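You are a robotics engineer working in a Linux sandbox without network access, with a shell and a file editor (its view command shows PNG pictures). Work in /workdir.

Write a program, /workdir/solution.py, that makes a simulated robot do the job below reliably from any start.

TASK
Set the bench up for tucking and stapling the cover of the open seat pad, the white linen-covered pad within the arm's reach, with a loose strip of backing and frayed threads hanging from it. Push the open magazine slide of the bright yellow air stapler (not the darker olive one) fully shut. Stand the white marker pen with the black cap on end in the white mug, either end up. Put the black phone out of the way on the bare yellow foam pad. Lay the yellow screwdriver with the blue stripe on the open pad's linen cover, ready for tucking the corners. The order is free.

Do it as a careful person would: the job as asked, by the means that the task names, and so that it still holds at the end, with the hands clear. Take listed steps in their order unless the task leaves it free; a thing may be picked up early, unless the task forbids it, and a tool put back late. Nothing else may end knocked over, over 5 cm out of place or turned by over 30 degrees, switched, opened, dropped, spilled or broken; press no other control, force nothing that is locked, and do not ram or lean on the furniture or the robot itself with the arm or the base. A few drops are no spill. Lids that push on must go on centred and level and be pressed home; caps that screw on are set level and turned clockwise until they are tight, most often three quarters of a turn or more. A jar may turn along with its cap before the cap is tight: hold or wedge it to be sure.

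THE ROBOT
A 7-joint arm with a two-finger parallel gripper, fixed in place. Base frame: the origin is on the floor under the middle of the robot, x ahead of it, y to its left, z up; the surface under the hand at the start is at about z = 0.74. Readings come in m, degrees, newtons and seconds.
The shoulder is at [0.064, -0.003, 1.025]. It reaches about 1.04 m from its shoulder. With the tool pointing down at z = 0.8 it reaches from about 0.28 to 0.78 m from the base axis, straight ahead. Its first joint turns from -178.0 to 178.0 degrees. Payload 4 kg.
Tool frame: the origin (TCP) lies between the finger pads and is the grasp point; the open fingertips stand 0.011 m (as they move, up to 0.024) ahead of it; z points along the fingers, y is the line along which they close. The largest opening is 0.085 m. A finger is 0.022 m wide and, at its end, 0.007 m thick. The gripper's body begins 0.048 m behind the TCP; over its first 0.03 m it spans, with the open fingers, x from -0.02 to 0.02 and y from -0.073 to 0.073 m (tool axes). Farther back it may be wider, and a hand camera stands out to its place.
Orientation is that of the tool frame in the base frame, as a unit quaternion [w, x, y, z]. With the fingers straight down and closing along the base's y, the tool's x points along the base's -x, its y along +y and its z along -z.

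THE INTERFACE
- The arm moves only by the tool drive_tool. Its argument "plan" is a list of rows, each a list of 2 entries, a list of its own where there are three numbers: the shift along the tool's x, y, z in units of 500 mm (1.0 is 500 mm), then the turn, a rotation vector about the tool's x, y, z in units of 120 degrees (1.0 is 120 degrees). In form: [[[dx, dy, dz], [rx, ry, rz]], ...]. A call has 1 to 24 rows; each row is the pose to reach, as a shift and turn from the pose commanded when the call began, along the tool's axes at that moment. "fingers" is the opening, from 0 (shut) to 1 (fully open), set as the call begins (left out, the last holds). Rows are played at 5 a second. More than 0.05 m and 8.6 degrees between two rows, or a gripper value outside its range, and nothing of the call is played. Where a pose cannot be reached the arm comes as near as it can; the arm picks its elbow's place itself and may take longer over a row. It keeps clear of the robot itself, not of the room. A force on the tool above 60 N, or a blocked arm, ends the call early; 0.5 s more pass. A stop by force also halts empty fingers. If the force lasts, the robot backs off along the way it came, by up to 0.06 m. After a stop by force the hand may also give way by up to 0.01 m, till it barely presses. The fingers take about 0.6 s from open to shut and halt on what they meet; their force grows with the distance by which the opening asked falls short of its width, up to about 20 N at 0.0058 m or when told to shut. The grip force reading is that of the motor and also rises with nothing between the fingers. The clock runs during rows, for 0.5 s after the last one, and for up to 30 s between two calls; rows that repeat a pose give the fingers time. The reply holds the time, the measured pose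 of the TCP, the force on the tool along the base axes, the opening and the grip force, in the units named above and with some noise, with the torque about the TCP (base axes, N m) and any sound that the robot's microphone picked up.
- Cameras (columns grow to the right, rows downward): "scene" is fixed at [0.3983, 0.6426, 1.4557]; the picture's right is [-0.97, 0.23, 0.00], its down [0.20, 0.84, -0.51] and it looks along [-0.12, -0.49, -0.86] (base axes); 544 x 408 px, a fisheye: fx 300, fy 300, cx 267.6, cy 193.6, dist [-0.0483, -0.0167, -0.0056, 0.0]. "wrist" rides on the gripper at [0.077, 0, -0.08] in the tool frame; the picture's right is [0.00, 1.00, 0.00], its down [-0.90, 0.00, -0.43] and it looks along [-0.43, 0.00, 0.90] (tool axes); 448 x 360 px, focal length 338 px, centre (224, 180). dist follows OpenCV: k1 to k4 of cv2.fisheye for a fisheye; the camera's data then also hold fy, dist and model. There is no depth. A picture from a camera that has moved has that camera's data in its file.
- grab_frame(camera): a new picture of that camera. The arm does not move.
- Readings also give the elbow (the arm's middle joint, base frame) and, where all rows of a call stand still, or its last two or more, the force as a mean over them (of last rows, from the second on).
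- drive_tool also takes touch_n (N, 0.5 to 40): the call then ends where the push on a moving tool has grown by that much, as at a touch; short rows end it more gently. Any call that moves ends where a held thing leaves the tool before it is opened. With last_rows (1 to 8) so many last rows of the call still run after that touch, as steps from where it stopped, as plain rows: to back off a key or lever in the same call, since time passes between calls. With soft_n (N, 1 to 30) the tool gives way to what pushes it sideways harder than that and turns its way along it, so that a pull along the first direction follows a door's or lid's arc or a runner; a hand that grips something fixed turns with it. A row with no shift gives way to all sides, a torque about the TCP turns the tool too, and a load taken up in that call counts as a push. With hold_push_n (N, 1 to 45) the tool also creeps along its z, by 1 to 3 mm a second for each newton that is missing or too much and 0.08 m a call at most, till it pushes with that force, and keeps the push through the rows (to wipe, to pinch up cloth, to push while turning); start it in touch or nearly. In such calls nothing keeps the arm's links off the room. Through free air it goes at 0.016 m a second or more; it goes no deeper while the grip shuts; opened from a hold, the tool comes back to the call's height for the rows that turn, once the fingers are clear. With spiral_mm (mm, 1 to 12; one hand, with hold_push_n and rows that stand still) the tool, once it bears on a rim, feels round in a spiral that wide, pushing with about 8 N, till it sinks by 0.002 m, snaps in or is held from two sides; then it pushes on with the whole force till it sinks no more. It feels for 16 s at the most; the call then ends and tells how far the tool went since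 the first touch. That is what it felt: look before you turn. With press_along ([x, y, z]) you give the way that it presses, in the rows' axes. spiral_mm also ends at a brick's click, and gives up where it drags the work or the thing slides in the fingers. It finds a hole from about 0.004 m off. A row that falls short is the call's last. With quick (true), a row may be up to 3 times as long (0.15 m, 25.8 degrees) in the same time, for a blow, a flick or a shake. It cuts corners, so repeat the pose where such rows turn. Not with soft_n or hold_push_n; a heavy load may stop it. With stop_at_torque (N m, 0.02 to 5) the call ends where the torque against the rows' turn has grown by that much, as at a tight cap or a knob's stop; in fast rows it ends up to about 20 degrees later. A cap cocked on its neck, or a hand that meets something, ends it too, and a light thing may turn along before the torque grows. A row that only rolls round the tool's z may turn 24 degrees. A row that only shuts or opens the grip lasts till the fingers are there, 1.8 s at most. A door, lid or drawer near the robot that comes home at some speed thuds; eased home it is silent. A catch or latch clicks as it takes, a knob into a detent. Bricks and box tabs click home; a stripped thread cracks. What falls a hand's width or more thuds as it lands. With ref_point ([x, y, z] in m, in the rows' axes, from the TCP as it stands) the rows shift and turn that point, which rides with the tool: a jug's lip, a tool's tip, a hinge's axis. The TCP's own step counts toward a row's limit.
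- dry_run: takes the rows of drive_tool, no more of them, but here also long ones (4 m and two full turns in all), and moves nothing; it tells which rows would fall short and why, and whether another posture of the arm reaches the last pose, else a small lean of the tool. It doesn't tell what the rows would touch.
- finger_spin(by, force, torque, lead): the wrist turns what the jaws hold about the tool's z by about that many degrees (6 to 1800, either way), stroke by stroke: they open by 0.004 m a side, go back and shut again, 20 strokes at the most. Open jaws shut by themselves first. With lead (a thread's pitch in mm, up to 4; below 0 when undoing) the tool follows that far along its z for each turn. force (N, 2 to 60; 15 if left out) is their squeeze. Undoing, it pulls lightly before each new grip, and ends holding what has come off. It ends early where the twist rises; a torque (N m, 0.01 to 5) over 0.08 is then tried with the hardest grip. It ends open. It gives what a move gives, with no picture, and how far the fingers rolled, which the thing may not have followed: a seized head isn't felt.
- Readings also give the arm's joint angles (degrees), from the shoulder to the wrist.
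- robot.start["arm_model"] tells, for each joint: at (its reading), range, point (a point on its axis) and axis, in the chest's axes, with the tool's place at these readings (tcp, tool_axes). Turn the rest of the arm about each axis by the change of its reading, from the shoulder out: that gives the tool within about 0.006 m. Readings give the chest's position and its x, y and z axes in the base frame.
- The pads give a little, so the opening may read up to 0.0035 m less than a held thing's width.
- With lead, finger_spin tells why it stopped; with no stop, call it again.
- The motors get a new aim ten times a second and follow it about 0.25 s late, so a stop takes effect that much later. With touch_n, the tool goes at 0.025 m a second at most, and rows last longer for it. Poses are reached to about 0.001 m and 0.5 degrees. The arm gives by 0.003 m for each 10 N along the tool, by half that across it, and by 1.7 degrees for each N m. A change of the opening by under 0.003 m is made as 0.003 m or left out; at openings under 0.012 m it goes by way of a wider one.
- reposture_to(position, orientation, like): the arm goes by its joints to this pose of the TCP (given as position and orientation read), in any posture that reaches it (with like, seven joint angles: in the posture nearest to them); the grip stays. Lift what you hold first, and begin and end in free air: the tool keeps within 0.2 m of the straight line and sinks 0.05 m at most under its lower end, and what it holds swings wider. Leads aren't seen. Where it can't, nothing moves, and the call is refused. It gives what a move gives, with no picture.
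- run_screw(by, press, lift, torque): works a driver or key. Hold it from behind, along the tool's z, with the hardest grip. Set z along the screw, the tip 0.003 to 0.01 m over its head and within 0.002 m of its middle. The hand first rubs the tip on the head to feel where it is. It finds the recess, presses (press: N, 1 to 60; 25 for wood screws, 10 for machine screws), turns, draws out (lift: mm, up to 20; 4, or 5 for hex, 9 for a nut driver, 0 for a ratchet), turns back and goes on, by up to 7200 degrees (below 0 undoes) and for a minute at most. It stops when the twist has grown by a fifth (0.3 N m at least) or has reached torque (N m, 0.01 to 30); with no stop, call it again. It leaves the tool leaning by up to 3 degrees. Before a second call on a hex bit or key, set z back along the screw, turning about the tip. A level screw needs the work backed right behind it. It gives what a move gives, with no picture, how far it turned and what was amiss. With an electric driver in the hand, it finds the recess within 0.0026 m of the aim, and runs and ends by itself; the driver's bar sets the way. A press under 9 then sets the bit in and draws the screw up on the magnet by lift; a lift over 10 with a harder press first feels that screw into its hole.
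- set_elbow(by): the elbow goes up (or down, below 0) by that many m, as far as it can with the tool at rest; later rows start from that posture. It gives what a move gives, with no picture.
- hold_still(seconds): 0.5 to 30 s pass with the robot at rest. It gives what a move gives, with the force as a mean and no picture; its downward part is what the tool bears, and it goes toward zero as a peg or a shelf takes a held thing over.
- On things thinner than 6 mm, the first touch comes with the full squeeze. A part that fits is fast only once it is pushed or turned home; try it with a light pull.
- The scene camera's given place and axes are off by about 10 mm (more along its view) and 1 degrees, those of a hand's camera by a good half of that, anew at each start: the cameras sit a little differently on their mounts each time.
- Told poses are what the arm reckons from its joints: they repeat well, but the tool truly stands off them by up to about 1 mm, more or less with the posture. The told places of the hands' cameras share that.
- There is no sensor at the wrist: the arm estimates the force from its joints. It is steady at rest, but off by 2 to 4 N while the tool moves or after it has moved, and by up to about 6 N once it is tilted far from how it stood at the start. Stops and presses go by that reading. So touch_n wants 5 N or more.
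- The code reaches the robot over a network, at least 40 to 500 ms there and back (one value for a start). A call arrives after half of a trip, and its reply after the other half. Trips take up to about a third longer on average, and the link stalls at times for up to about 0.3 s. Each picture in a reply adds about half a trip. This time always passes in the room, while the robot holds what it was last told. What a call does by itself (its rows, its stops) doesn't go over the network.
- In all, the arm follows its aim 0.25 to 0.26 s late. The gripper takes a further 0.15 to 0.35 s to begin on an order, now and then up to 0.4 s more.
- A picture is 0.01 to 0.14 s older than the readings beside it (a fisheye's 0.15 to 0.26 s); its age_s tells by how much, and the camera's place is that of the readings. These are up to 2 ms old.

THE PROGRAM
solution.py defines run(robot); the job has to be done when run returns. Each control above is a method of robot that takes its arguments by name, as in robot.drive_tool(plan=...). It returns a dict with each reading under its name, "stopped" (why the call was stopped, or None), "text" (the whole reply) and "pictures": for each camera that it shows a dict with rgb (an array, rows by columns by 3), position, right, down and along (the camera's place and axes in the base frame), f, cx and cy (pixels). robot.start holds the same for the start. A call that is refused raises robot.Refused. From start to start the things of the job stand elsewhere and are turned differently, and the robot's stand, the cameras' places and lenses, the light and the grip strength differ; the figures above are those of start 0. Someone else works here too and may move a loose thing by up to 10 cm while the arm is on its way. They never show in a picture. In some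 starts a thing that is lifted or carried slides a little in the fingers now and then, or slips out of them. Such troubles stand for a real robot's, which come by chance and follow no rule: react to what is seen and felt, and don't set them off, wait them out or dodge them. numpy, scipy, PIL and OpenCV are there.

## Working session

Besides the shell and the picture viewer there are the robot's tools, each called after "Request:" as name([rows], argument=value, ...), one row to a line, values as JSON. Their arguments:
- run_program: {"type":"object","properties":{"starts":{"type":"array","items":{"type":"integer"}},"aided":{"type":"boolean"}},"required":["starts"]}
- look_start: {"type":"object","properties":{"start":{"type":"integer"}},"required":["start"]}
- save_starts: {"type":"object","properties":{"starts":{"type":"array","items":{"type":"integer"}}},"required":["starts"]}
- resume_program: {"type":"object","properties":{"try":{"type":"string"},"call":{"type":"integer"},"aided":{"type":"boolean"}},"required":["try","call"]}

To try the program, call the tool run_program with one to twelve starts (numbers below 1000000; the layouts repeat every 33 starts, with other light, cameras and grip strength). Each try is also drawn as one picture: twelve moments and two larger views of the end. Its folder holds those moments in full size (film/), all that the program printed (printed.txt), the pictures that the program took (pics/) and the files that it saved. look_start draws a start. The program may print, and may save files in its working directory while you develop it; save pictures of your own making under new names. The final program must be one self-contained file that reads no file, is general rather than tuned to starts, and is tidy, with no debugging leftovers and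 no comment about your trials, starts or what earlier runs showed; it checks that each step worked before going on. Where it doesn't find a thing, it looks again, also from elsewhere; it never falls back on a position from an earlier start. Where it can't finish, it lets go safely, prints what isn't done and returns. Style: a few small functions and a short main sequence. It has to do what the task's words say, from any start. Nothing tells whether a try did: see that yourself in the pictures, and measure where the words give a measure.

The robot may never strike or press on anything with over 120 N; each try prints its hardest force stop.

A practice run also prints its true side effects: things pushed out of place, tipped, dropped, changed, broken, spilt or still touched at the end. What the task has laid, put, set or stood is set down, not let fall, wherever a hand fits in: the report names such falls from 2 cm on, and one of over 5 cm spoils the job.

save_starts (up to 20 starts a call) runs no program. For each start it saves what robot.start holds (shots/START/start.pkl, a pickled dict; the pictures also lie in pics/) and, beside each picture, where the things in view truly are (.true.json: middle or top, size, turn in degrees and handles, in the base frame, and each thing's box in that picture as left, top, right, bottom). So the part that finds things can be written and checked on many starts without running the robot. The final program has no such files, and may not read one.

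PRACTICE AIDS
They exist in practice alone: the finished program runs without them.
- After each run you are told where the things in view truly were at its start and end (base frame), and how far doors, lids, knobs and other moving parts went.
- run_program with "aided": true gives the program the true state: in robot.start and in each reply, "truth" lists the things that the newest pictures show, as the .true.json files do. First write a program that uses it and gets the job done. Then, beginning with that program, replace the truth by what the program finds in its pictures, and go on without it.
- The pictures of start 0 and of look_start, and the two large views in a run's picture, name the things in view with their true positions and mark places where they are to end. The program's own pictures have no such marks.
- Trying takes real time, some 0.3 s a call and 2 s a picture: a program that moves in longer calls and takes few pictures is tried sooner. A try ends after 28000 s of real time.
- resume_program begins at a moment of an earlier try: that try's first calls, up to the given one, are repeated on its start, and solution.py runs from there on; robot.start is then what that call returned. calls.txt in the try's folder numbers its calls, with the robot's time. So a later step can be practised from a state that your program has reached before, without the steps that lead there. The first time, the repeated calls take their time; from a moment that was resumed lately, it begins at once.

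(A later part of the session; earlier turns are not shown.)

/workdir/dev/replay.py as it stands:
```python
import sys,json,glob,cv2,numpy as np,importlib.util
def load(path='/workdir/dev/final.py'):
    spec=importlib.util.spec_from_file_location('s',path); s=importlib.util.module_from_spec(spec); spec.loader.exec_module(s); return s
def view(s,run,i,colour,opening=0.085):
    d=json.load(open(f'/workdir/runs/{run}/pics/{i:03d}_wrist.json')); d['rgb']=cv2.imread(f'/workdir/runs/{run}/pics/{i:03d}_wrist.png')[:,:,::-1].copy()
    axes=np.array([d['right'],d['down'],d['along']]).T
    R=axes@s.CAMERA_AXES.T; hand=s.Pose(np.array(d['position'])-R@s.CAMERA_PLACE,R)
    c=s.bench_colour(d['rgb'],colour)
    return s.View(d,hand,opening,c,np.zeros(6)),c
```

View /workdir/viz/a.png

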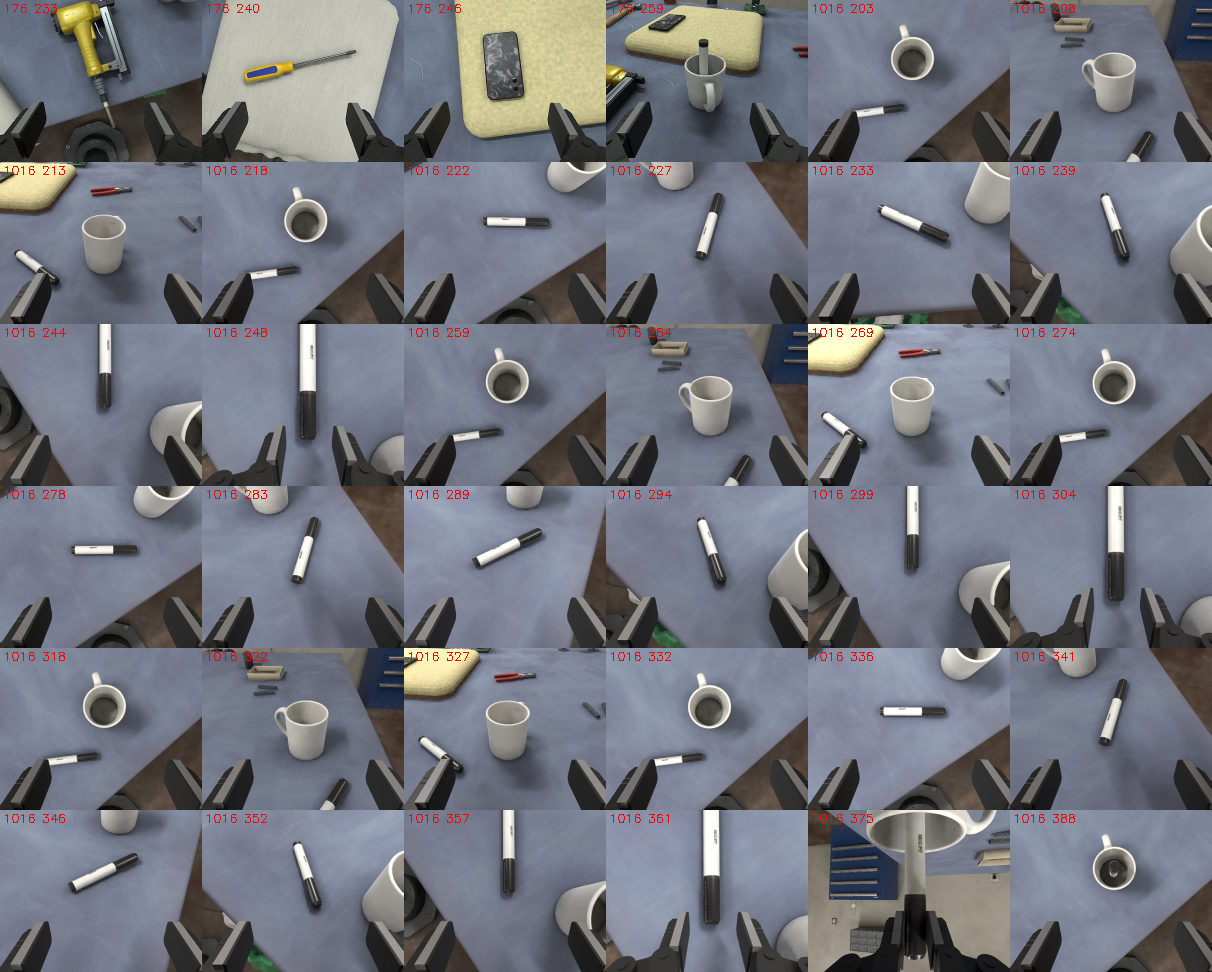

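Request:
run_program(starts=[1980,1981,1983,1984,1986,1987,1990,1993,1996,1998,2001,2004])

```text
start 1980: the program ran to its end; ended at 635 s after 271 calls; force stops 0; side effects: none; picture: runs/036_start1980/film.png
truly, at the start (base frame, m): yellow air stapler magazine slide middle [0.322, 0.297, 0.762], slid to 0.08 (shut 0.0, open 0.11); mobile phone middle [0.55, 0.173, 0.745], turned -149.0 degrees; foam of the bare seat pad top [0.763, 0.623, 0.796], turned -49.0 degrees; marker pen middle [0.662, 0.024, 0.749], turned -40.0 degrees; mug middle [0.779, 0.067, 0.787], turned -166.0 degrees; blue-striped screwdriver middle [0.42, 0.528, 0.755], turned -45.0 degrees; linen cover middle [-0.023, 0.754, 0.778], its own corners [[-0.336, 0.604, 0.743], [0.074, 0.461, 0.751], [0.269, 0.859, 0.742], [-0.108, 1.051, 0.742]], 83% lying open; yellow air stapler hose coupler middle [0.254, 0.339, 0.762], turned -45.0 degrees; yellow air stapler trigger middle [0.39, 0.42, 0.762], turned to -0.0 degrees (shut 0.0, open 14.0); yellow air stapler middle [0.356, 0.415, 0.762], turned -45.0 degrees
truly, at the end (base frame, m): yellow air stapler magazine slide middle [0.379, 0.353, 0.762], slid to -0.0 (shut 0.0, open 0.11); mobile phone middle [0.724, 0.575, 0.802], turned -50.0 degrees; foam of the bare seat pad top [0.763, 0.623, 0.796], turned -49.0 degrees; marker pen middle [0.796, 0.074, 0.814], turned -34.0 degrees; mug middle [0.779, 0.067, 0.787], turned -166.0 degrees; linen cover middle [-0.023, 0.754, 0.778], its own corners [[-0.337, 0.603, 0.747], [0.074, 0.461, 0.751], [0.269, 0.859, 0.742], [-0.108, 1.051, 0.742]], 83% lying open; staple strip middle [1.018, -0.028, 0.745], turned -33.0 degrees; staple strip middle [1.05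, -0.06, 0.745], turned -53.0 degrees
truly, parts that move: yellow air stapler magazine slide slides from 0 (shut) to 110 (open) mm: 80 at the start, -0 to 80 on the way, -0 at the end; yellow air stapler trigger turns from 0 (shut) to 14 (open) degrees: -0 at the start, -0 to -0 on the way, -0 at the end
While trying to put the phone on the foam pad: the thing slipped out of the fingers.
Done: shut the stapler's magazine.
Done: lay the screwdriver on the linen pad.
Done: put the phone on the foam pad.
Done: stand the marker in the mug.

start 1981: the program ran to its end; ended at 510 s after 240 calls; force stops 0; side effects: none; picture: runs/036_start1981/film.png
truly, at the start (base frame, m): yellow air stapler magazine slide middle [0.538, -0.068, 0.762], slid to 0.08 (shut 0.0, open 0.11); mobile phone middle [0.518, -0.27, 0.745], turned 5.0 degrees; foam of the bare seat pad top [1.08, -0.15, 0.796], turned -94.0 degrees; marker pen middle [0.62, -0.478, 0.749], turned 52.0 degrees; mug middle [0.688, -0.336, 0.787], turned -28.0 degrees; blue-striped screwdriver middle [0.676, 0.137, 0.755], turned 167.0 degrees; linen cover middle [0.617, 0.499, 0.778], its own corners [[0.29, 0.614, 0.743], [0.478, 0.223, 0.751], [0.898, 0.367, 0.742], [0.767, 0.769, 0.742]], 83% lying open; yellow air stapler hose coupler middle [0.519, 0.01, 0.762], turned -90.0 degrees; yellow air stapler trigger middle [0.673, -0.03, 0.762], turned to -0.0 degrees (shut 0.0, open 14.0); yellow air stapler middle [0.645, -0.009, 0.762], turned -90.0 degrees
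truly, at the end (base frame, m): yellow air stapler magazine slide middle [0.618, -0.068, 0.762], slid to 0.0001 (shut 0.0, open 0.11); mobile phone middle [0.977, -0.066, 0.801], turned 90.0 degrees; foam of the bare seat pad top [1.08, -0.15, 0.796], turned -94.0 degrees; marker pen middle [0.671, -0.329, 0.814], turned -26.0 degrees; mug middle [0.688, -0.336, 0.787], turned -28.0 degrees; blue-striped screwdriver middle [0.522, 0.464, 0.811], turned -80.0 degrees; linen cover middle [0.617, 0.499, 0.778], its own corners [[0.288, 0.615, 0.747], [0.478, 0.223, 0.751], [0.898, 0.367, 0.742], [0.767, 0.769, 0.742]], 83% lying open
truly, parts that move: yellow air stapler magazine slide slides from 0 (shut) to 110 (open) mm: 80 at the start, 0.1 to 80 on the way, 0.1 at the end; yellow air stapler trigger turns from 0 (shut) to 14 (open) degrees: -0 at the start, -0 to -0 on the way, -0 at the end; olive air stapler magazine slide slides from 0 (shut) to 110 (open) mm: 0 at the start, 0 to 0 on the way, 0 at the end
While trying to stand the marker in the mug: the marker has moved.
Done: shut the stapler's magazine.
Done: lay the screwdriver on the linen pad.
Done: put the phone on the foam pad.
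Done: stand the marker in the mug.

start 1983: the program ran to its end; ended at 490 s after 230 calls; force stops 0; side effects: none; picture: runs/036_start1983/film.png
truly, at the start (base frame, m): yellow air stapler magazine slide middle [0.393, 0.297, 0.762], slid to 0.08 (shut 0.0, open 0.11); mobile phone middle [0.518, 0.19, 0.745], turned -23.0 degrees; foam of the bare seat pad top [0.834, 0.622, 0.796], turned -49.0 degrees; marker pen middle [0.617, 0.076, 0.749], turned -23.0 degrees; mug middle [0.754, 0.201, 0.787], turned 30.0 degrees; blue-striped screwdriver middle [0.491, 0.528, 0.755], turned -45.0 degrees; linen cover middle [0.049, 0.754, 0.778], its own corners [[-0.265, 0.604, 0.743], [0.145, 0.461, 0.751], [0.34, 0.859, 0.742], [-0.037, 1.051, 0.742]], 83% lying open; yellow air stapler hose coupler middle [0.325, 0.339, 0.762], turned -45.0 degrees; backing strip middle [-0.061, 0.539, 0.718], its own corners [[-0.236, 0.599, 0.681], [0.091, 0.433, 0.681], [0.113, 0.478, 0.753], [-0.213, 0.644, 0.753]], 60% lying open
truly, at the end (base frame, m): yellow air stapler magazine slide middle [0.45, 0.353, 0.762], slid to -0.0 (shut 0.0, open 0.11); mobile phone middle [0.747, 0.595, 0.801], turned -50.0 degrees; foam of the bare seat pad top [0.834, 0.622, 0.796], turned -49.0 degrees; marker pen middle [0.735, 0.19, 0.814], turned 45.0 degrees; mug middle [0.754, 0.201, 0.787], turned 30.0 degrees; blue-striped screwdriver middle [0.165, 0.715, 0.811], turned 60.0 degrees; linen cover middle [0.048, 0.754, 0.778], its own corners [[-0.266, 0.603, 0.747], [0.145, 0.461, 0.751], [0.34, 0.859, 0.742], [-0.037, 1.051, 0.742]], 83% lying open
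truly, parts that move: yellow air stapler magazine slide slides from 0 (shut) to 110 (open) mm: 80 at the start, -0 to 80 on the way, -0 at the end; yellow air stapler trigger turns from 0 (shut) to 14 (open) degrees: -0 at the start, -0 to -0 on the way, -0 at the end
Done: shut the stapler's magazine.
Done: lay the screwdriver on the linen pad.
Done: put the phone on the foam pad.
Done: stand the marker in the mug.

start 1984: the program ran to its end; ended at 499 s after 219 calls; force stops 0; side effects: none; picture: runs/036_start1984/film.png
truly, at the start (base frame, m): yellow air stapler magazine slide middle [0.488, -0.068, 0.762], slid to 0.08 (shut 0.0, open 0.11); mobile phone middle [0.544, -0.288, 0.745], turned -141.0 degrees; foam of the bare seat pad top [1.03, -0.15, 0.796], turned -94.0 degrees; marker pen middle [0.541, -0.464, 0.749], turned -81.0 degrees; mug middle [0.662, -0.518, 0.787], turned -104.0 degrees; blue-striped screwdriver middle [0.72, 0.026, 0.755], turned -90.0 degrees; linen cover middle [0.567, 0.499, 0.778], its own corners [[0.24, 0.614, 0.743], [0.428, 0.223, 0.751], [0.848, 0.367, 0.742], [0.717, 0.769, 0.742]], 83% lying open; yellow air stapler hose coupler middle [0.469, 0.01, 0.762], turned -90.0 degrees; yellow air stapler trigger middle [0.623, -0.03, 0.762], turned to -0.0 degrees (shut 0.0, open 14.0); yellow air stapler middle [0.595, -0.009, 0.762], turned -90.0 degrees
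truly, at the end (base frame, m): yellow air stapler magazine slide middle [0.568, -0.068, 0.762], slid to -0.0 (shut 0.0, open 0.11); mobile phone middle [0.966, -0.052, 0.801], turned -90.0 degrees; foam of the bare seat pad top [1.03, -0.15, 0.796], turned -94.0 degrees; marker pen middle [0.668, -0.498, 0.814], turned -7.0 degrees; mug middle [0.662, -0.518, 0.787], turned -104.0 degrees; blue-striped screwdriver middle [0.595, 0.445, 0.813], turned -10.0 degrees; linen cover middle [0.567, 0.499, 0.778], its own corners [[0.238, 0.615, 0.747], [0.428, 0.223, 0.75], [0.848, 0.367, 0.742], [0.717, 0.769, 0.742]], 83% lying open; staple strip middle [0.75, -0.79, 0.745], turned -78.0 degrees
truly, parts that move: yellow air stapler magazine slide slides from 0 (shut) to 110 (open) mm: 80 at the start, -0 to 80 on the way, -0 at the end; yellow air stapler trigger turns from 0 (shut) to 14 (open) degrees: -0 at the start, -0 to -0 on the way, -0 at the end; olive air stapler magazine slide slides from 0 (shut) to 110 (open) mm: 0 at the start, 0 to 0 on the way, 0 at the end
Done: shut the stapler's magazine.
Done: lay the screwdriver on the linen pad.
Done: put the phone on the foam pad.
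Done: stand the marker in the mug.

start 1986: the program ran to its end; ended at 516 s after 227 calls; force stops 0; side effects: none; picture: runs/036_start1986/film.png
truly, at the start (base frame, m): yellow air stapler magazine slide middle [0.488, -0.118, 0.762], slid to 0.08 (shut 0.0, open 0.11); mobile phone middle [0.489, -0.276, 0.745], turned -11.0 degrees; foam of the bare seat pad top [1.03, -0.2, 0.796], turned -94.0 degrees; marker pen middle [0.478, -0.544, 0.749], turned 178.0 degrees; mug middle [0.637, -0.582, 0.787], turned -66.0 degrees; blue-striped screwdriver middle [0.904, 0.108, 0.755], turned 0.0 degrees; linen cover middle [0.567, 0.449, 0.778], its own corners [[0.24, 0.564, 0.743], [0.428, 0.173, 0.751], [0.848, 0.317, 0.742], [0.717, 0.719, 0.742]], 83% lying open; yellow air stapler hose coupler middle [0.469, -0.04, 0.762], turned -90.0 degrees; yellow air stapler middle [0.594, -0.059, 0.762], turned -90.0 degrees; yellow air stapler trigger middle [0.623, -0.08, 0.762], turned to -0.0 degrees (shut 0.0, open 14.0)
truly, at the end (base frame, m): yellow air stapler magazine slide middle [0.568, -0.118, 0.762], slid to -0.0 (shut 0.0, open 0.11); mobile phone middle [0.954, -0.075, 0.8], turned -90.0 degrees; foam of the bare seat pad top [1.03, -0.2, 0.796], turned -94.0 degrees; marker pen middle [0.629, -0.563, 0.814], turned -75.0 degrees; mug middle [0.637, -0.582, 0.787], turned -66.0 degrees; blue-striped screwdriver middle [0.575, 0.463, 0.813], turned 40.0 degrees; linen cover middle [0.567, 0.449, 0.778], its own corners [[0.238, 0.565, 0.747], [0.428, 0.173, 0.751], [0.848, 0.317, 0.742], [0.717, 0.719, 0.742]], 83% lying open
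truly, parts that move: yellow air stapler magazine slide slides from 0 (shut) to 110 (open) mm: 80 at the start, -0 to 80 on the way, -0 at the end; yellow air stapler trigger turns from 0 (shut) to 14 (open) degrees: -0 at the start, -0 to -0 on the way, -0 at the end; olive air stapler magazine slide slides from 0 (shut) to 110 (open) mm: 0 at the start, 0 to 0 on the way, 0 at the end; olive air stapler trigger turns from 0 (shut) to 14 (open) degrees: -0 at the start, -0 to -0 on the way, -0 at the end
Done: shut the stapler's magazine.
Done: lay the screwdriver on the linen pad.
Done: put the phone on the foam pad.
Done: stand the marker in the mug.

start 1987: the program ran to its end; ended at 5332 s after 4033 calls; force stops 0; side effects: none; picture: runs/036_start1987/film.png
truly, at the start (base frame, m): yellow air stapler magazine slide middle [0.464, 0.155, 0.762], slid to 0.08 (shut 0.0, open 0.11); mobile phone middle [0.665, 0.129, 0.745], turned 145.0 degrees; foam of the bare seat pad top [0.905, 0.481, 0.796], turned -49.0 degrees; marker pen middle [0.716, -0.112, 0.749], turned 121.0 degrees; mug middle [0.812, 0.032, 0.787], turned -150.0 degrees; blue-striped screwdriver middle [0.418, 0.41, 0.755], turned -128.0 degrees; linen cover middle [0.119, 0.612, 0.778], its own corners [[-0.194, 0.463, 0.743], [0.216, 0.319, 0.751], [0.411, 0.718, 0.742], [0.034, 0.91, 0.742]], 83% lying open; yellow air stapler hose coupler middle [0.395, 0.197, 0.762], turned -45.0 degrees
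truly, at the end (base frame, m): yellow air stapler magazine slide middle [0.464, 0.155, 0.762], slid to 0.08 (shut 0.0, open 0.11); mobile phone middle [0.665, 0.129, 0.745], turned 145.0 degrees; foam of the bare seat pad top [0.905, 0.481, 0.796], turned -49.0 degrees; marker pen middle [0.716, -0.112, 0.749], turned 121.0 degrees; mug middle [0.812, 0.032, 0.787], turned -150.0 degrees; blue-striped screwdriver middle [0.418, 0.41, 0.755], turned -128.0 degrees; linen cover middle [0.119, 0.612, 0.778], its own corners [[-0.194, 0.463, 0.743], [0.216, 0.319, 0.751], [0.411, 0.718, 0.742], [0.034, 0.91, 0.742]], 83% lying open
truly, parts that move: yellow air stapler magazine slide slides from 0 (shut) to 110 (open) mm: 80 at the start, 80 to 80 on the way, 80 at the end; yellow air stapler trigger turns from 0 (shut) to 14 (open) degrees: -0 at the start, -0 to -0 on the way, -0 at the end
agazine: the stapler was not found.
While trying to shut the stapler's magazine: the stapler was not found.
While trying to lay the screwdriver on the linen pad: the screwdriver was not found.
While trying to lay the screwdriver on the linen pad: the screwdriver was not found.
While trying to lay the screwdriver on the linen pad: the screwdriver was not found.
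While trying to lay the screwdriver on the linen pad: the screwdriver was not found.
While trying to put the phone on the foam pad: the phone was not found.
While trying to put the phone on the foam pad: the phone was not found.
While trying to put the phone on the foam pad: the phone was not found.
While trying to put the phone on the foam pad: the phone was not found.
While trying to stand the marker in the mug: the marker was not found.
While trying to stand the marker in the mug: the marker was not found.
While trying to stand the marker in the mug: the marker was not found.
While trying to stand the marker in the mug: the marker was not found.
While trying to shut the stapler's magazine: the stapler was not found.
While trying to shut the stapler's magazine: the stapler was not found.
While trying to shut the stapler's magazine: the stapler was not found.
While trying to shut the stapler's magazine: the stapler was not found.
While trying to lay the screwdriver on the linen pad: the screwdriver was not found.
While trying to lay the screwdriver on the linen pad: the screwdriver was not found.
While trying to lay the screwdriver on the linen pad: the screwdriver was not found.
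While trying to lay the screwdriver on the linen pad: the screwdriver was not found.
While trying to put the phone on the foam pad: the phone was not found.
While trying to put the phone on the foam pad: the phone was not found.
While trying to put the phone on the foam pad: the phone was not found.
While trying to put the phone on the foam pad: the phone was not found.
While trying to stand the marker in the mug: the marker was not found.
While trying to stand the marker in the mug: the marker was not found.
While trying to stand the marker in the mug: the marker was not found.
While trying to stand the marker in the mug: the marker was not found.
Not done: shut the stapler's magazine (the stapler was not found).
Not done: lay the screwdriver on the linen pad (the screwdriver was not found).
Not done: put the phone on the foam pad (the phone was not found).
Not done: stand the marker in the mug (the marker was not found).

start 1990: the program ran to its end; ended at 622 s after 305 calls; force stops 0; side effects: none; picture: runs/036_start1990/film.png
truly, at the start (base frame, m): yellow air stapler magazine slide middle [0.322, 0.297, 0.762], slid to 0.08 (shut 0.0, open 0.11); mobile phone middle [0.431, 0.191, 0.745], turned 145.0 degrees; foam of the bare seat pad top [0.764, 0.622, 0.796], turned -49.0 degrees; marker pen middle [0.602, 0.257, 0.749], turned -130.0 degrees; mug middle [0.64, 0.105, 0.787], turned 51.0 degrees; blue-striped screwdriver middle [0.222, 0.516, 0.755], turned -133.0 degrees; linen cover middle [-0.022, 0.754, 0.778], its own corners [[-0.335, 0.604, 0.743], [0.074, 0.461, 0.751], [0.269, 0.859, 0.742], [-0.108, 1.051, 0.742]], 83% lying open; yellow air stapler hose coupler middle [0.254, 0.339, 0.762], turned -45.0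 degrees; yellow air stapler trigger middle [0.391, 0.419, 0.762], turned to -0.0 degrees (shut 0.0, open 14.0); yellow air stapler middle [0.356, 0.414, 0.762], turned -45.0 degrees; loose thread middle [0.525, 0.418, 0.741]
truly, at the end (base frame, m): yellow air stapler magazine slide middle [0.379, 0.353, 0.762], slid to -0.0 (shut 0.0, open 0.11); mobile phone middle [0.71, 0.566, 0.801], turned -49.0 degrees; foam of the bare seat pad top [0.764, 0.622, 0.796], turned -49.0 degrees; marker pen middle [0.626, 0.093, 0.814], turned 22.0 degrees; mug middle [0.64, 0.105, 0.787], turned 51.0 degrees; blue-striped screwdriver middle [-0.074, 0.654, 0.811], turned 160.0 degrees; linen cover middle [-0.022, 0.754, 0.778], its own corners [[-0.337, 0.603, 0.747], [0.074, 0.461, 0.75], [0.269, 0.859, 0.742], [-0.108, 1.051, 0.742]], 83% lying open
truly, parts that move: yellow air stapler magazine slide slides from 0 (shut) to 110 (open) mm: 80 at the start, -0 to 80 on the way, -0 at the end; yellow air stapler trigger turns from 0 (shut) to 14 (open) degrees: -0 at the start, -0 to -0 on the way, -0 at the end
While trying to put the phone on the foam pad: the thing slipped out of the fingers.
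While trying to stand the marker in the mug: the marker has moved.
Done: shut the stapler's magazine.
Done: lay the screwdriver on the linen pad.
Done: put the phone on the foam pad.
Done: stand the marker in the mug.

start 1993: the program ran to its end; ended at 617 s after 250 calls; force stops 0; side effects: none; picture: runs/036_start1993/film.png
truly, at the start (base frame, m): yellow air stapler magazine slide middle [0.438, -0.018, 0.762], slid to 0.08 (shut 0.0, open 0.11); mobile phone middle [0.482, -0.15, 0.745], turned 80.0 degrees; foam of the bare seat pad top [0.98, -0.1, 0.796], turned -94.0 degrees; marker pen middle [0.478, -0.37, 0.749], turned -25.0 degrees; mug middle [0.589, -0.255, 0.787], turned 180.0 degrees; blue-striped screwdriver middle [0.48, 0.185, 0.755], turned 165.0 degrees; linen cover middle [0.517, 0.549, 0.778], its own corners [[0.19, 0.664, 0.743], [0.378, 0.273, 0.751], [0.798, 0.417, 0.742], [0.667, 0.819, 0.742]], 83% lying open; yellow air stapler hose coupler middle [0.419, 0.06, 0.762], turned -90.0 degrees
truly, at the end (base frame, m): yellow air stapler magazine slide middle [0.518, -0.018, 0.762], slid to -0.0 (shut 0.0, open 0.11); mobile phone middle [0.908, -0.077, 0.801], turned 80.0 degrees; foam of the bare seat pad top [0.98, -0.1, 0.796], turned -94.0 degrees; marker pen middle [0.606, -0.253, 0.814], turned -86.0 degrees; mug middle [0.589, -0.255, 0.787], turned 180.0 degrees; blue-striped screwdriver middle [0.461, 0.528, 0.813], turned 130.0 degrees; linen cover middle [0.517, 0.549, 0.778], its own corners [[0.188, 0.665, 0.747], [0.378, 0.273, 0.751], [0.798, 0.417, 0.742], [0.667, 0.819, 0.742]], 83% lying open; loose thread middle [0.667, -0.076, 0.741]; yellow air stapler trigger middle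 [0.573, 0.02, 0.762], turned to -0.0 degrees (shut 0.0, open 14.0)
truly, parts that move: yellow air stapler magazine slide slides from 0 (shut) to 110 (open) mm: 80 at the start, -0 to 80 on the way, -0 at the end; yellow air stapler trigger turns from 0 (shut) to 14 (open) degrees: -0 at the start, -0 to -0 on the way, -0 at the end; olive air stapler magazine slide slides from 0 (shut) to 110 (open) mm: 0 at the start, 0 to 0 on the way, 0 at the end; olive air stapler trigger turns from 0 (shut) to 14 (open) degrees: -0 at the start, -0 to -0 on the way, -0 at the end
While trying to put the phone on the foam pad: the phone has moved.
Done: shut the stapler's magazine.
Done: lay the screwdriver on the linen pad.
Done: put the phone on the foam pad.
Done: stand the marker in the mug.

start 1996: the program ran to its end; ended at 459 s after 231 calls; force stops 0; side effects: none; picture: runs/036_start1996/film.png
truly, at the start (base frame, m): yellow air stapler magazine slide middle [0.393, 0.297, 0.762], slid to 0.08 (shut 0.0, open 0.11); mobile phone middle [0.53, 0.249, 0.745], turned 148.0 degrees; foam of the bare seat pad top [0.834, 0.623, 0.796], turned -49.0 degrees; marker pen middle [0.628, 0.024, 0.749], turned 156.0 degrees; mug middle [0.658, 0.184, 0.787], turned -47.0 degrees; blue-striped screwdriver middle [0.478, 0.676, 0.755], turned 47.0 degrees; linen cover middle [0.048, 0.754, 0.778], its own corners [[-0.265, 0.604, 0.743], [0.145, 0.461, 0.751], [0.34, 0.859, 0.742], [-0.037, 1.051, 0.742]], 83% lying open; yellow air stapler hose coupler middle [0.325, 0.339, 0.762], turned -45.0 degrees; yellow air stapler middle [0.426, 0.415, 0.762], turned -45.0 degrees; yellow air stapler trigger middle [0.461, 0.42, 0.762], turned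 to -0.0 degrees (shut 0.0, open 14.0); backing strip middle [-0.061, 0.539, 0.718], its own corners [[-0.236, 0.599, 0.681], [0.091, 0.433, 0.681], [0.113, 0.478, 0.753], [-0.213, 0.644, 0.753]], 60% lying open
truly, at the end (base frame, m): yellow air stapler magazine slide middle [0.449, 0.353, 0.762], slid to -0.0 (shut 0.0, open 0.11); mobile phone middle [0.748, 0.592, 0.801], turned 130.0 degrees; foam of the bare seat pad top [0.834, 0.623, 0.796], turned -49.0 degrees; marker pen middle [0.645, 0.197, 0.814], turned 65.0 degrees; mug middle [0.658, 0.184, 0.787], turned -47.0 degrees; blue-striped screwdriver middle [0.119, 0.732, 0.812], turned 80.0 degrees; linen cover middle [0.048, 0.754, 0.778], its own corners [[-0.266, 0.603, 0.747], [0.145, 0.461, 0.751], [0.34, 0.859, 0.742], [-0.037, 1.051, 0.742]], 83% lying open
truly, parts that move: yellow air stapler magazine slide slides from 0 (shut) to 110 (open) mm: 80 at the start, -0 to 80 on the way, -0 at the end; yellow air stapler trigger turns from 0 (shut) to 14 (open) degrees: -0 at the start, -0 to -0 on the way, -0 at the end
Done: shut the stapler's magazine.
Done: lay the screwdriver on the linen pad.
Done: put the phone on the foam pad.
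Done: stand the marker in the mug.

start 1998: the program ran to its end; ended at 505 s after 229 calls; force stops 0; side effects: none; picture: runs/036_start1998/film.png
truly, at the start (base frame, m): yellow air stapler magazine slide middle [0.322, 0.297, 0.762], slid to 0.08 (shut 0.0, open 0.11); mobile phone middle [0.467, 0.219, 0.745], turned 146.0 degrees; foam of the bare seat pad top [0.763, 0.623, 0.796], turned -49.0 degrees; marker pen middle [0.693, -0.017, 0.749], turned -16.0 degrees; mug middle [0.743, 0.125, 0.787], turned -115.0 degrees; blue-striped screwdriver middle [0.42, 0.528, 0.755], turned -45.0 degrees; linen cover middle [-0.023, 0.754, 0.778], its own corners [[-0.336, 0.604, 0.743], [0.074, 0.461, 0.751], [0.269, 0.859, 0.742], [-0.108, 1.051, 0.742]], 83% lying open; yellow air stapler hose coupler middle [0.254, 0.339, 0.762], turned -45.0 degrees; yellow air stapler trigger middle [0.39, 0.42, 0.762], turned to -0.0 degrees (shut 0.0, open 14.0); yellow air stapler middle [0.356, 0.415, 0.762], turned -45.0 degrees
truly, at the end (base frame, m): yellow air stapler magazine slide middle [0.379, 0.353, 0.762], slid to -0.0 (shut 0.0, open 0.11); mobile phone middle [0.716, 0.562, 0.801], turned -50.0 degrees; foam of the bare seat pad top [0.763, 0.623, 0.796], turned -49.0 degrees; marker pen middle [0.745, 0.141, 0.814], turned 35.0 degrees; mug middle [0.743, 0.125, 0.787], turned -115.0 degrees; blue-striped screwdriver middle [0.079, 0.718, 0.811], turned 60.0 degrees; linen cover middle [-0.023, 0.754, 0.778], its own corners [[-0.338, 0.603, 0.748], [0.074, 0.461, 0.751], [0.269, 0.859, 0.742], [-0.108, 1.051, 0.742]], 83% lying open; staple strip middle [1.018, -0.028, 0.745], turned -33.0 degrees
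truly, parts that move: yellow air stapler magazine slide slides from 0 (shut) to 110 (open) mm: 80 at the start, -0 to 80 on the way, -0 at the end; yellow air stapler trigger turns from 0 (shut) to 14 (open) degrees: -0 at the start, -0 to -0 on the way, -0 at the end
Done: shut the stapler's magazine.
Done: lay the screwdriver on the linen pad.
Done: put the phone on the foam pad.
Done: stand the marker in the mug.

start 2001: the program ran to its end; ended at 450 s after 221 calls; force stops 0; side effects: none; picture: runs/036_start2001/film.png
truly, at the start (base frame, m): yellow air stapler magazine slide middle [0.438, -0.068, 0.762], slid to 0.08 (shut 0.0, open 0.11); mobile phone middle [0.552, -0.197, 0.745], turned -110.0 degrees; foam of the bare seat pad top [0.98, -0.15, 0.796], turned -94.0 degrees; marker pen middle [0.51, -0.446, 0.749], turned -154.0 degrees; mug middle [0.579, -0.337, 0.787], turned -169.0 degrees; blue-striped screwdriver middle [0.475, 0.129, 0.755], turned -175.0 degrees; linen cover middle [0.517, 0.499, 0.778], its own corners [[0.19, 0.614, 0.743], [0.378, 0.223, 0.751], [0.798, 0.367, 0.742], [0.667, 0.769, 0.742]], 83% lying open
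truly, at the end (base frame, m): yellow air stapler magazine slide middle [0.518, -0.068, 0.762], slid to -0.0 (shut 0.0, open 0.11); mobile phone middle [0.908, -0.09, 0.801], turned -100.0 degrees; foam of the bare seat pad top [0.98, -0.15, 0.796], turned -94.0 degrees; marker pen middle [0.6, -0.328, 0.814], turned 40.0 degrees; mug middle [0.579, -0.337, 0.787], turned -169.0 degrees; blue-striped screwdriver middle [0.458, 0.475, 0.813], turned -90.0 degrees; linen cover middle [0.517, 0.499, 0.778], its own corners [[0.188, 0.615, 0.747], [0.378, 0.223, 0.751], [0.798, 0.367, 0.742], [0.667, 0.769, 0.742]], 83% lying open; loose thread middle [0.667, -0.126, 0.741]
truly, parts that move: yellow air stapler magazine slide slides from 0 (shut) to 110 (open) mm: 80 at the start, 0 to 80 on the way, -0 at the end; yellow air stapler trigger turns from 0 (shut) to 14 (open) degrees: -0 at the start, -0 to -0 on the way, -0 at the end; olive air stapler magazine slide slides from 0 (shut) to 110 (open) mm: 0 at the start, 0 to 0 on the way, 0 at the end; olive air stapler trigger turns from 0 (shut) to 14 (open) degrees: -0 at the start, -0 to -0 on the way, -0 at the end
Done: shut the stapler's magazine.
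Done: lay the screwdriver on the linen pad.
Done: put the phone on the foam pad.
Done: stand the marker in the mug.

start 2004: the program ran to its end; ended at 622 s after 275 calls; force stops 0; side effects: none; picture: runs/036_start2004/film.png
truly, at the start (base frame, m): yellow air stapler magazine slide middle [0.393, 0.297, 0.762], slid to 0.08 (shut 0.0, open 0.11); mobile phone middle [0.537, 0.241, 0.745], turned -45.0 degrees; foam of the bare seat pad top [0.834, 0.623, 0.796], turned -49.0 degrees; marker pen middle [0.662, 0.189, 0.749], turned -39.0 degrees; mug middle [0.603, 0.089, 0.787], turned -157.0 degrees; blue-striped screwdriver middle [0.499, 0.558, 0.755], turned -49.0 degrees; linen cover middle [0.048, 0.754, 0.778], its own corners [[-0.265, 0.604, 0.743], [0.145, 0.461, 0.751], [0.34, 0.859, 0.742], [-0.037, 1.051, 0.742]], 83% lying open; yellow air stapler hose coupler middle [0.325, 0.339, 0.762], turned -45.0 degrees; yellow air stapler middle [0.426, 0.415, 0.762], turned -45.0 degrees; yellow air stapler trigger middle [0.461, 0.42, 0.762], turned to -0.0 degrees (shut 0.0, open 14.0)
truly, at the end (base frame, m): yellow air stapler magazine slide middle [0.449, 0.353, 0.762], slid to 0.0001 (shut 0.0, open 0.11); mobile phone middle [0.743, 0.581, 0.801], turned -50.0 degrees; foam of the bare seat pad top [0.834, 0.623, 0.796], turned -49.0 degrees; marker pen middle [0.623, 0.092, 0.814], turned -64.0 degrees; mug middle [0.603, 0.089, 0.787], turned -157.0 degrees; blue-striped screwdriver middle [0.008, 0.667, 0.811], turned -20.0 degrees; linen cover middle [0.048, 0.754, 0.778], its own corners [[-0.266, 0.603, 0.747], [0.145, 0.461, 0.75], [0.34, 0.859, 0.742], [-0.037, 1.051, 0.742]], 83% lying open
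truly, parts that move: yellow air stapler magazine slide slides from 0 (shut) to 110 (open) mm: 80 at the start, 0.1 to 80 on the way, 0.1 at the end; yellow air stapler trigger turns from 0 (shut) to 14 (open) degrees: -0 at the start, -0 to -0 on the way, -0 at the end; olive air stapler magazine slide slides from 0 (shut) to 110 (open) mm: 0 at the start, 0 to 0 on the way, 0 at the end
While trying to put the phone on the foam pad: the thing slipped out of the fingers.
Done: shut the stapler's magazine.
Done: lay the screwdriver on the linen pad.
Done: put the phone on the foam pad.
Done: stand the marker in the mug.
```

```bash
cd /workdir; cp solution.py dev/final_v4.py; rm -rf src_v4; cp -r src src_v4; cat > /tmp/t.py <<'E'
import sys; sys.path.insert(0,'/workdir/dev')
from replay import *
s=load(); col=np.array([105.,115,135]); ims=[]
for f in sorted(glob.glob('/workdir/runs/036_start1987/pics/*_wrist.png'))[:7]:
    i=int(f.split('/')[-1].split('_')[0]); v,col=view(s,'036_start1987',i,col); print(i,col)
    ims.append(np.vstack([v.rgb[:,:,::-1],np.uint8(255*np.dstack([v.maps['bench'],v.maps['neutral'],v.maps['white']]))]))
cv2.imwrite('/workdir/viz/a.png',cv2.resize(np.hstack([ims[0],ims[2],ims[3],ims[4]]),None,fx=0.7,fy=0.7,interpolation=cv2.INTER_AREA))
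E
python3 /tmp/t.py
```

```text
0 [105. 115. 135.]
4 [105. 115. 135.]
7 [105. 115. 135.]
11 [105. 115. 135.]
14 [105. 115. 135.]
18 [105. 115. 135.]
21 [105. 115. 135.]
```

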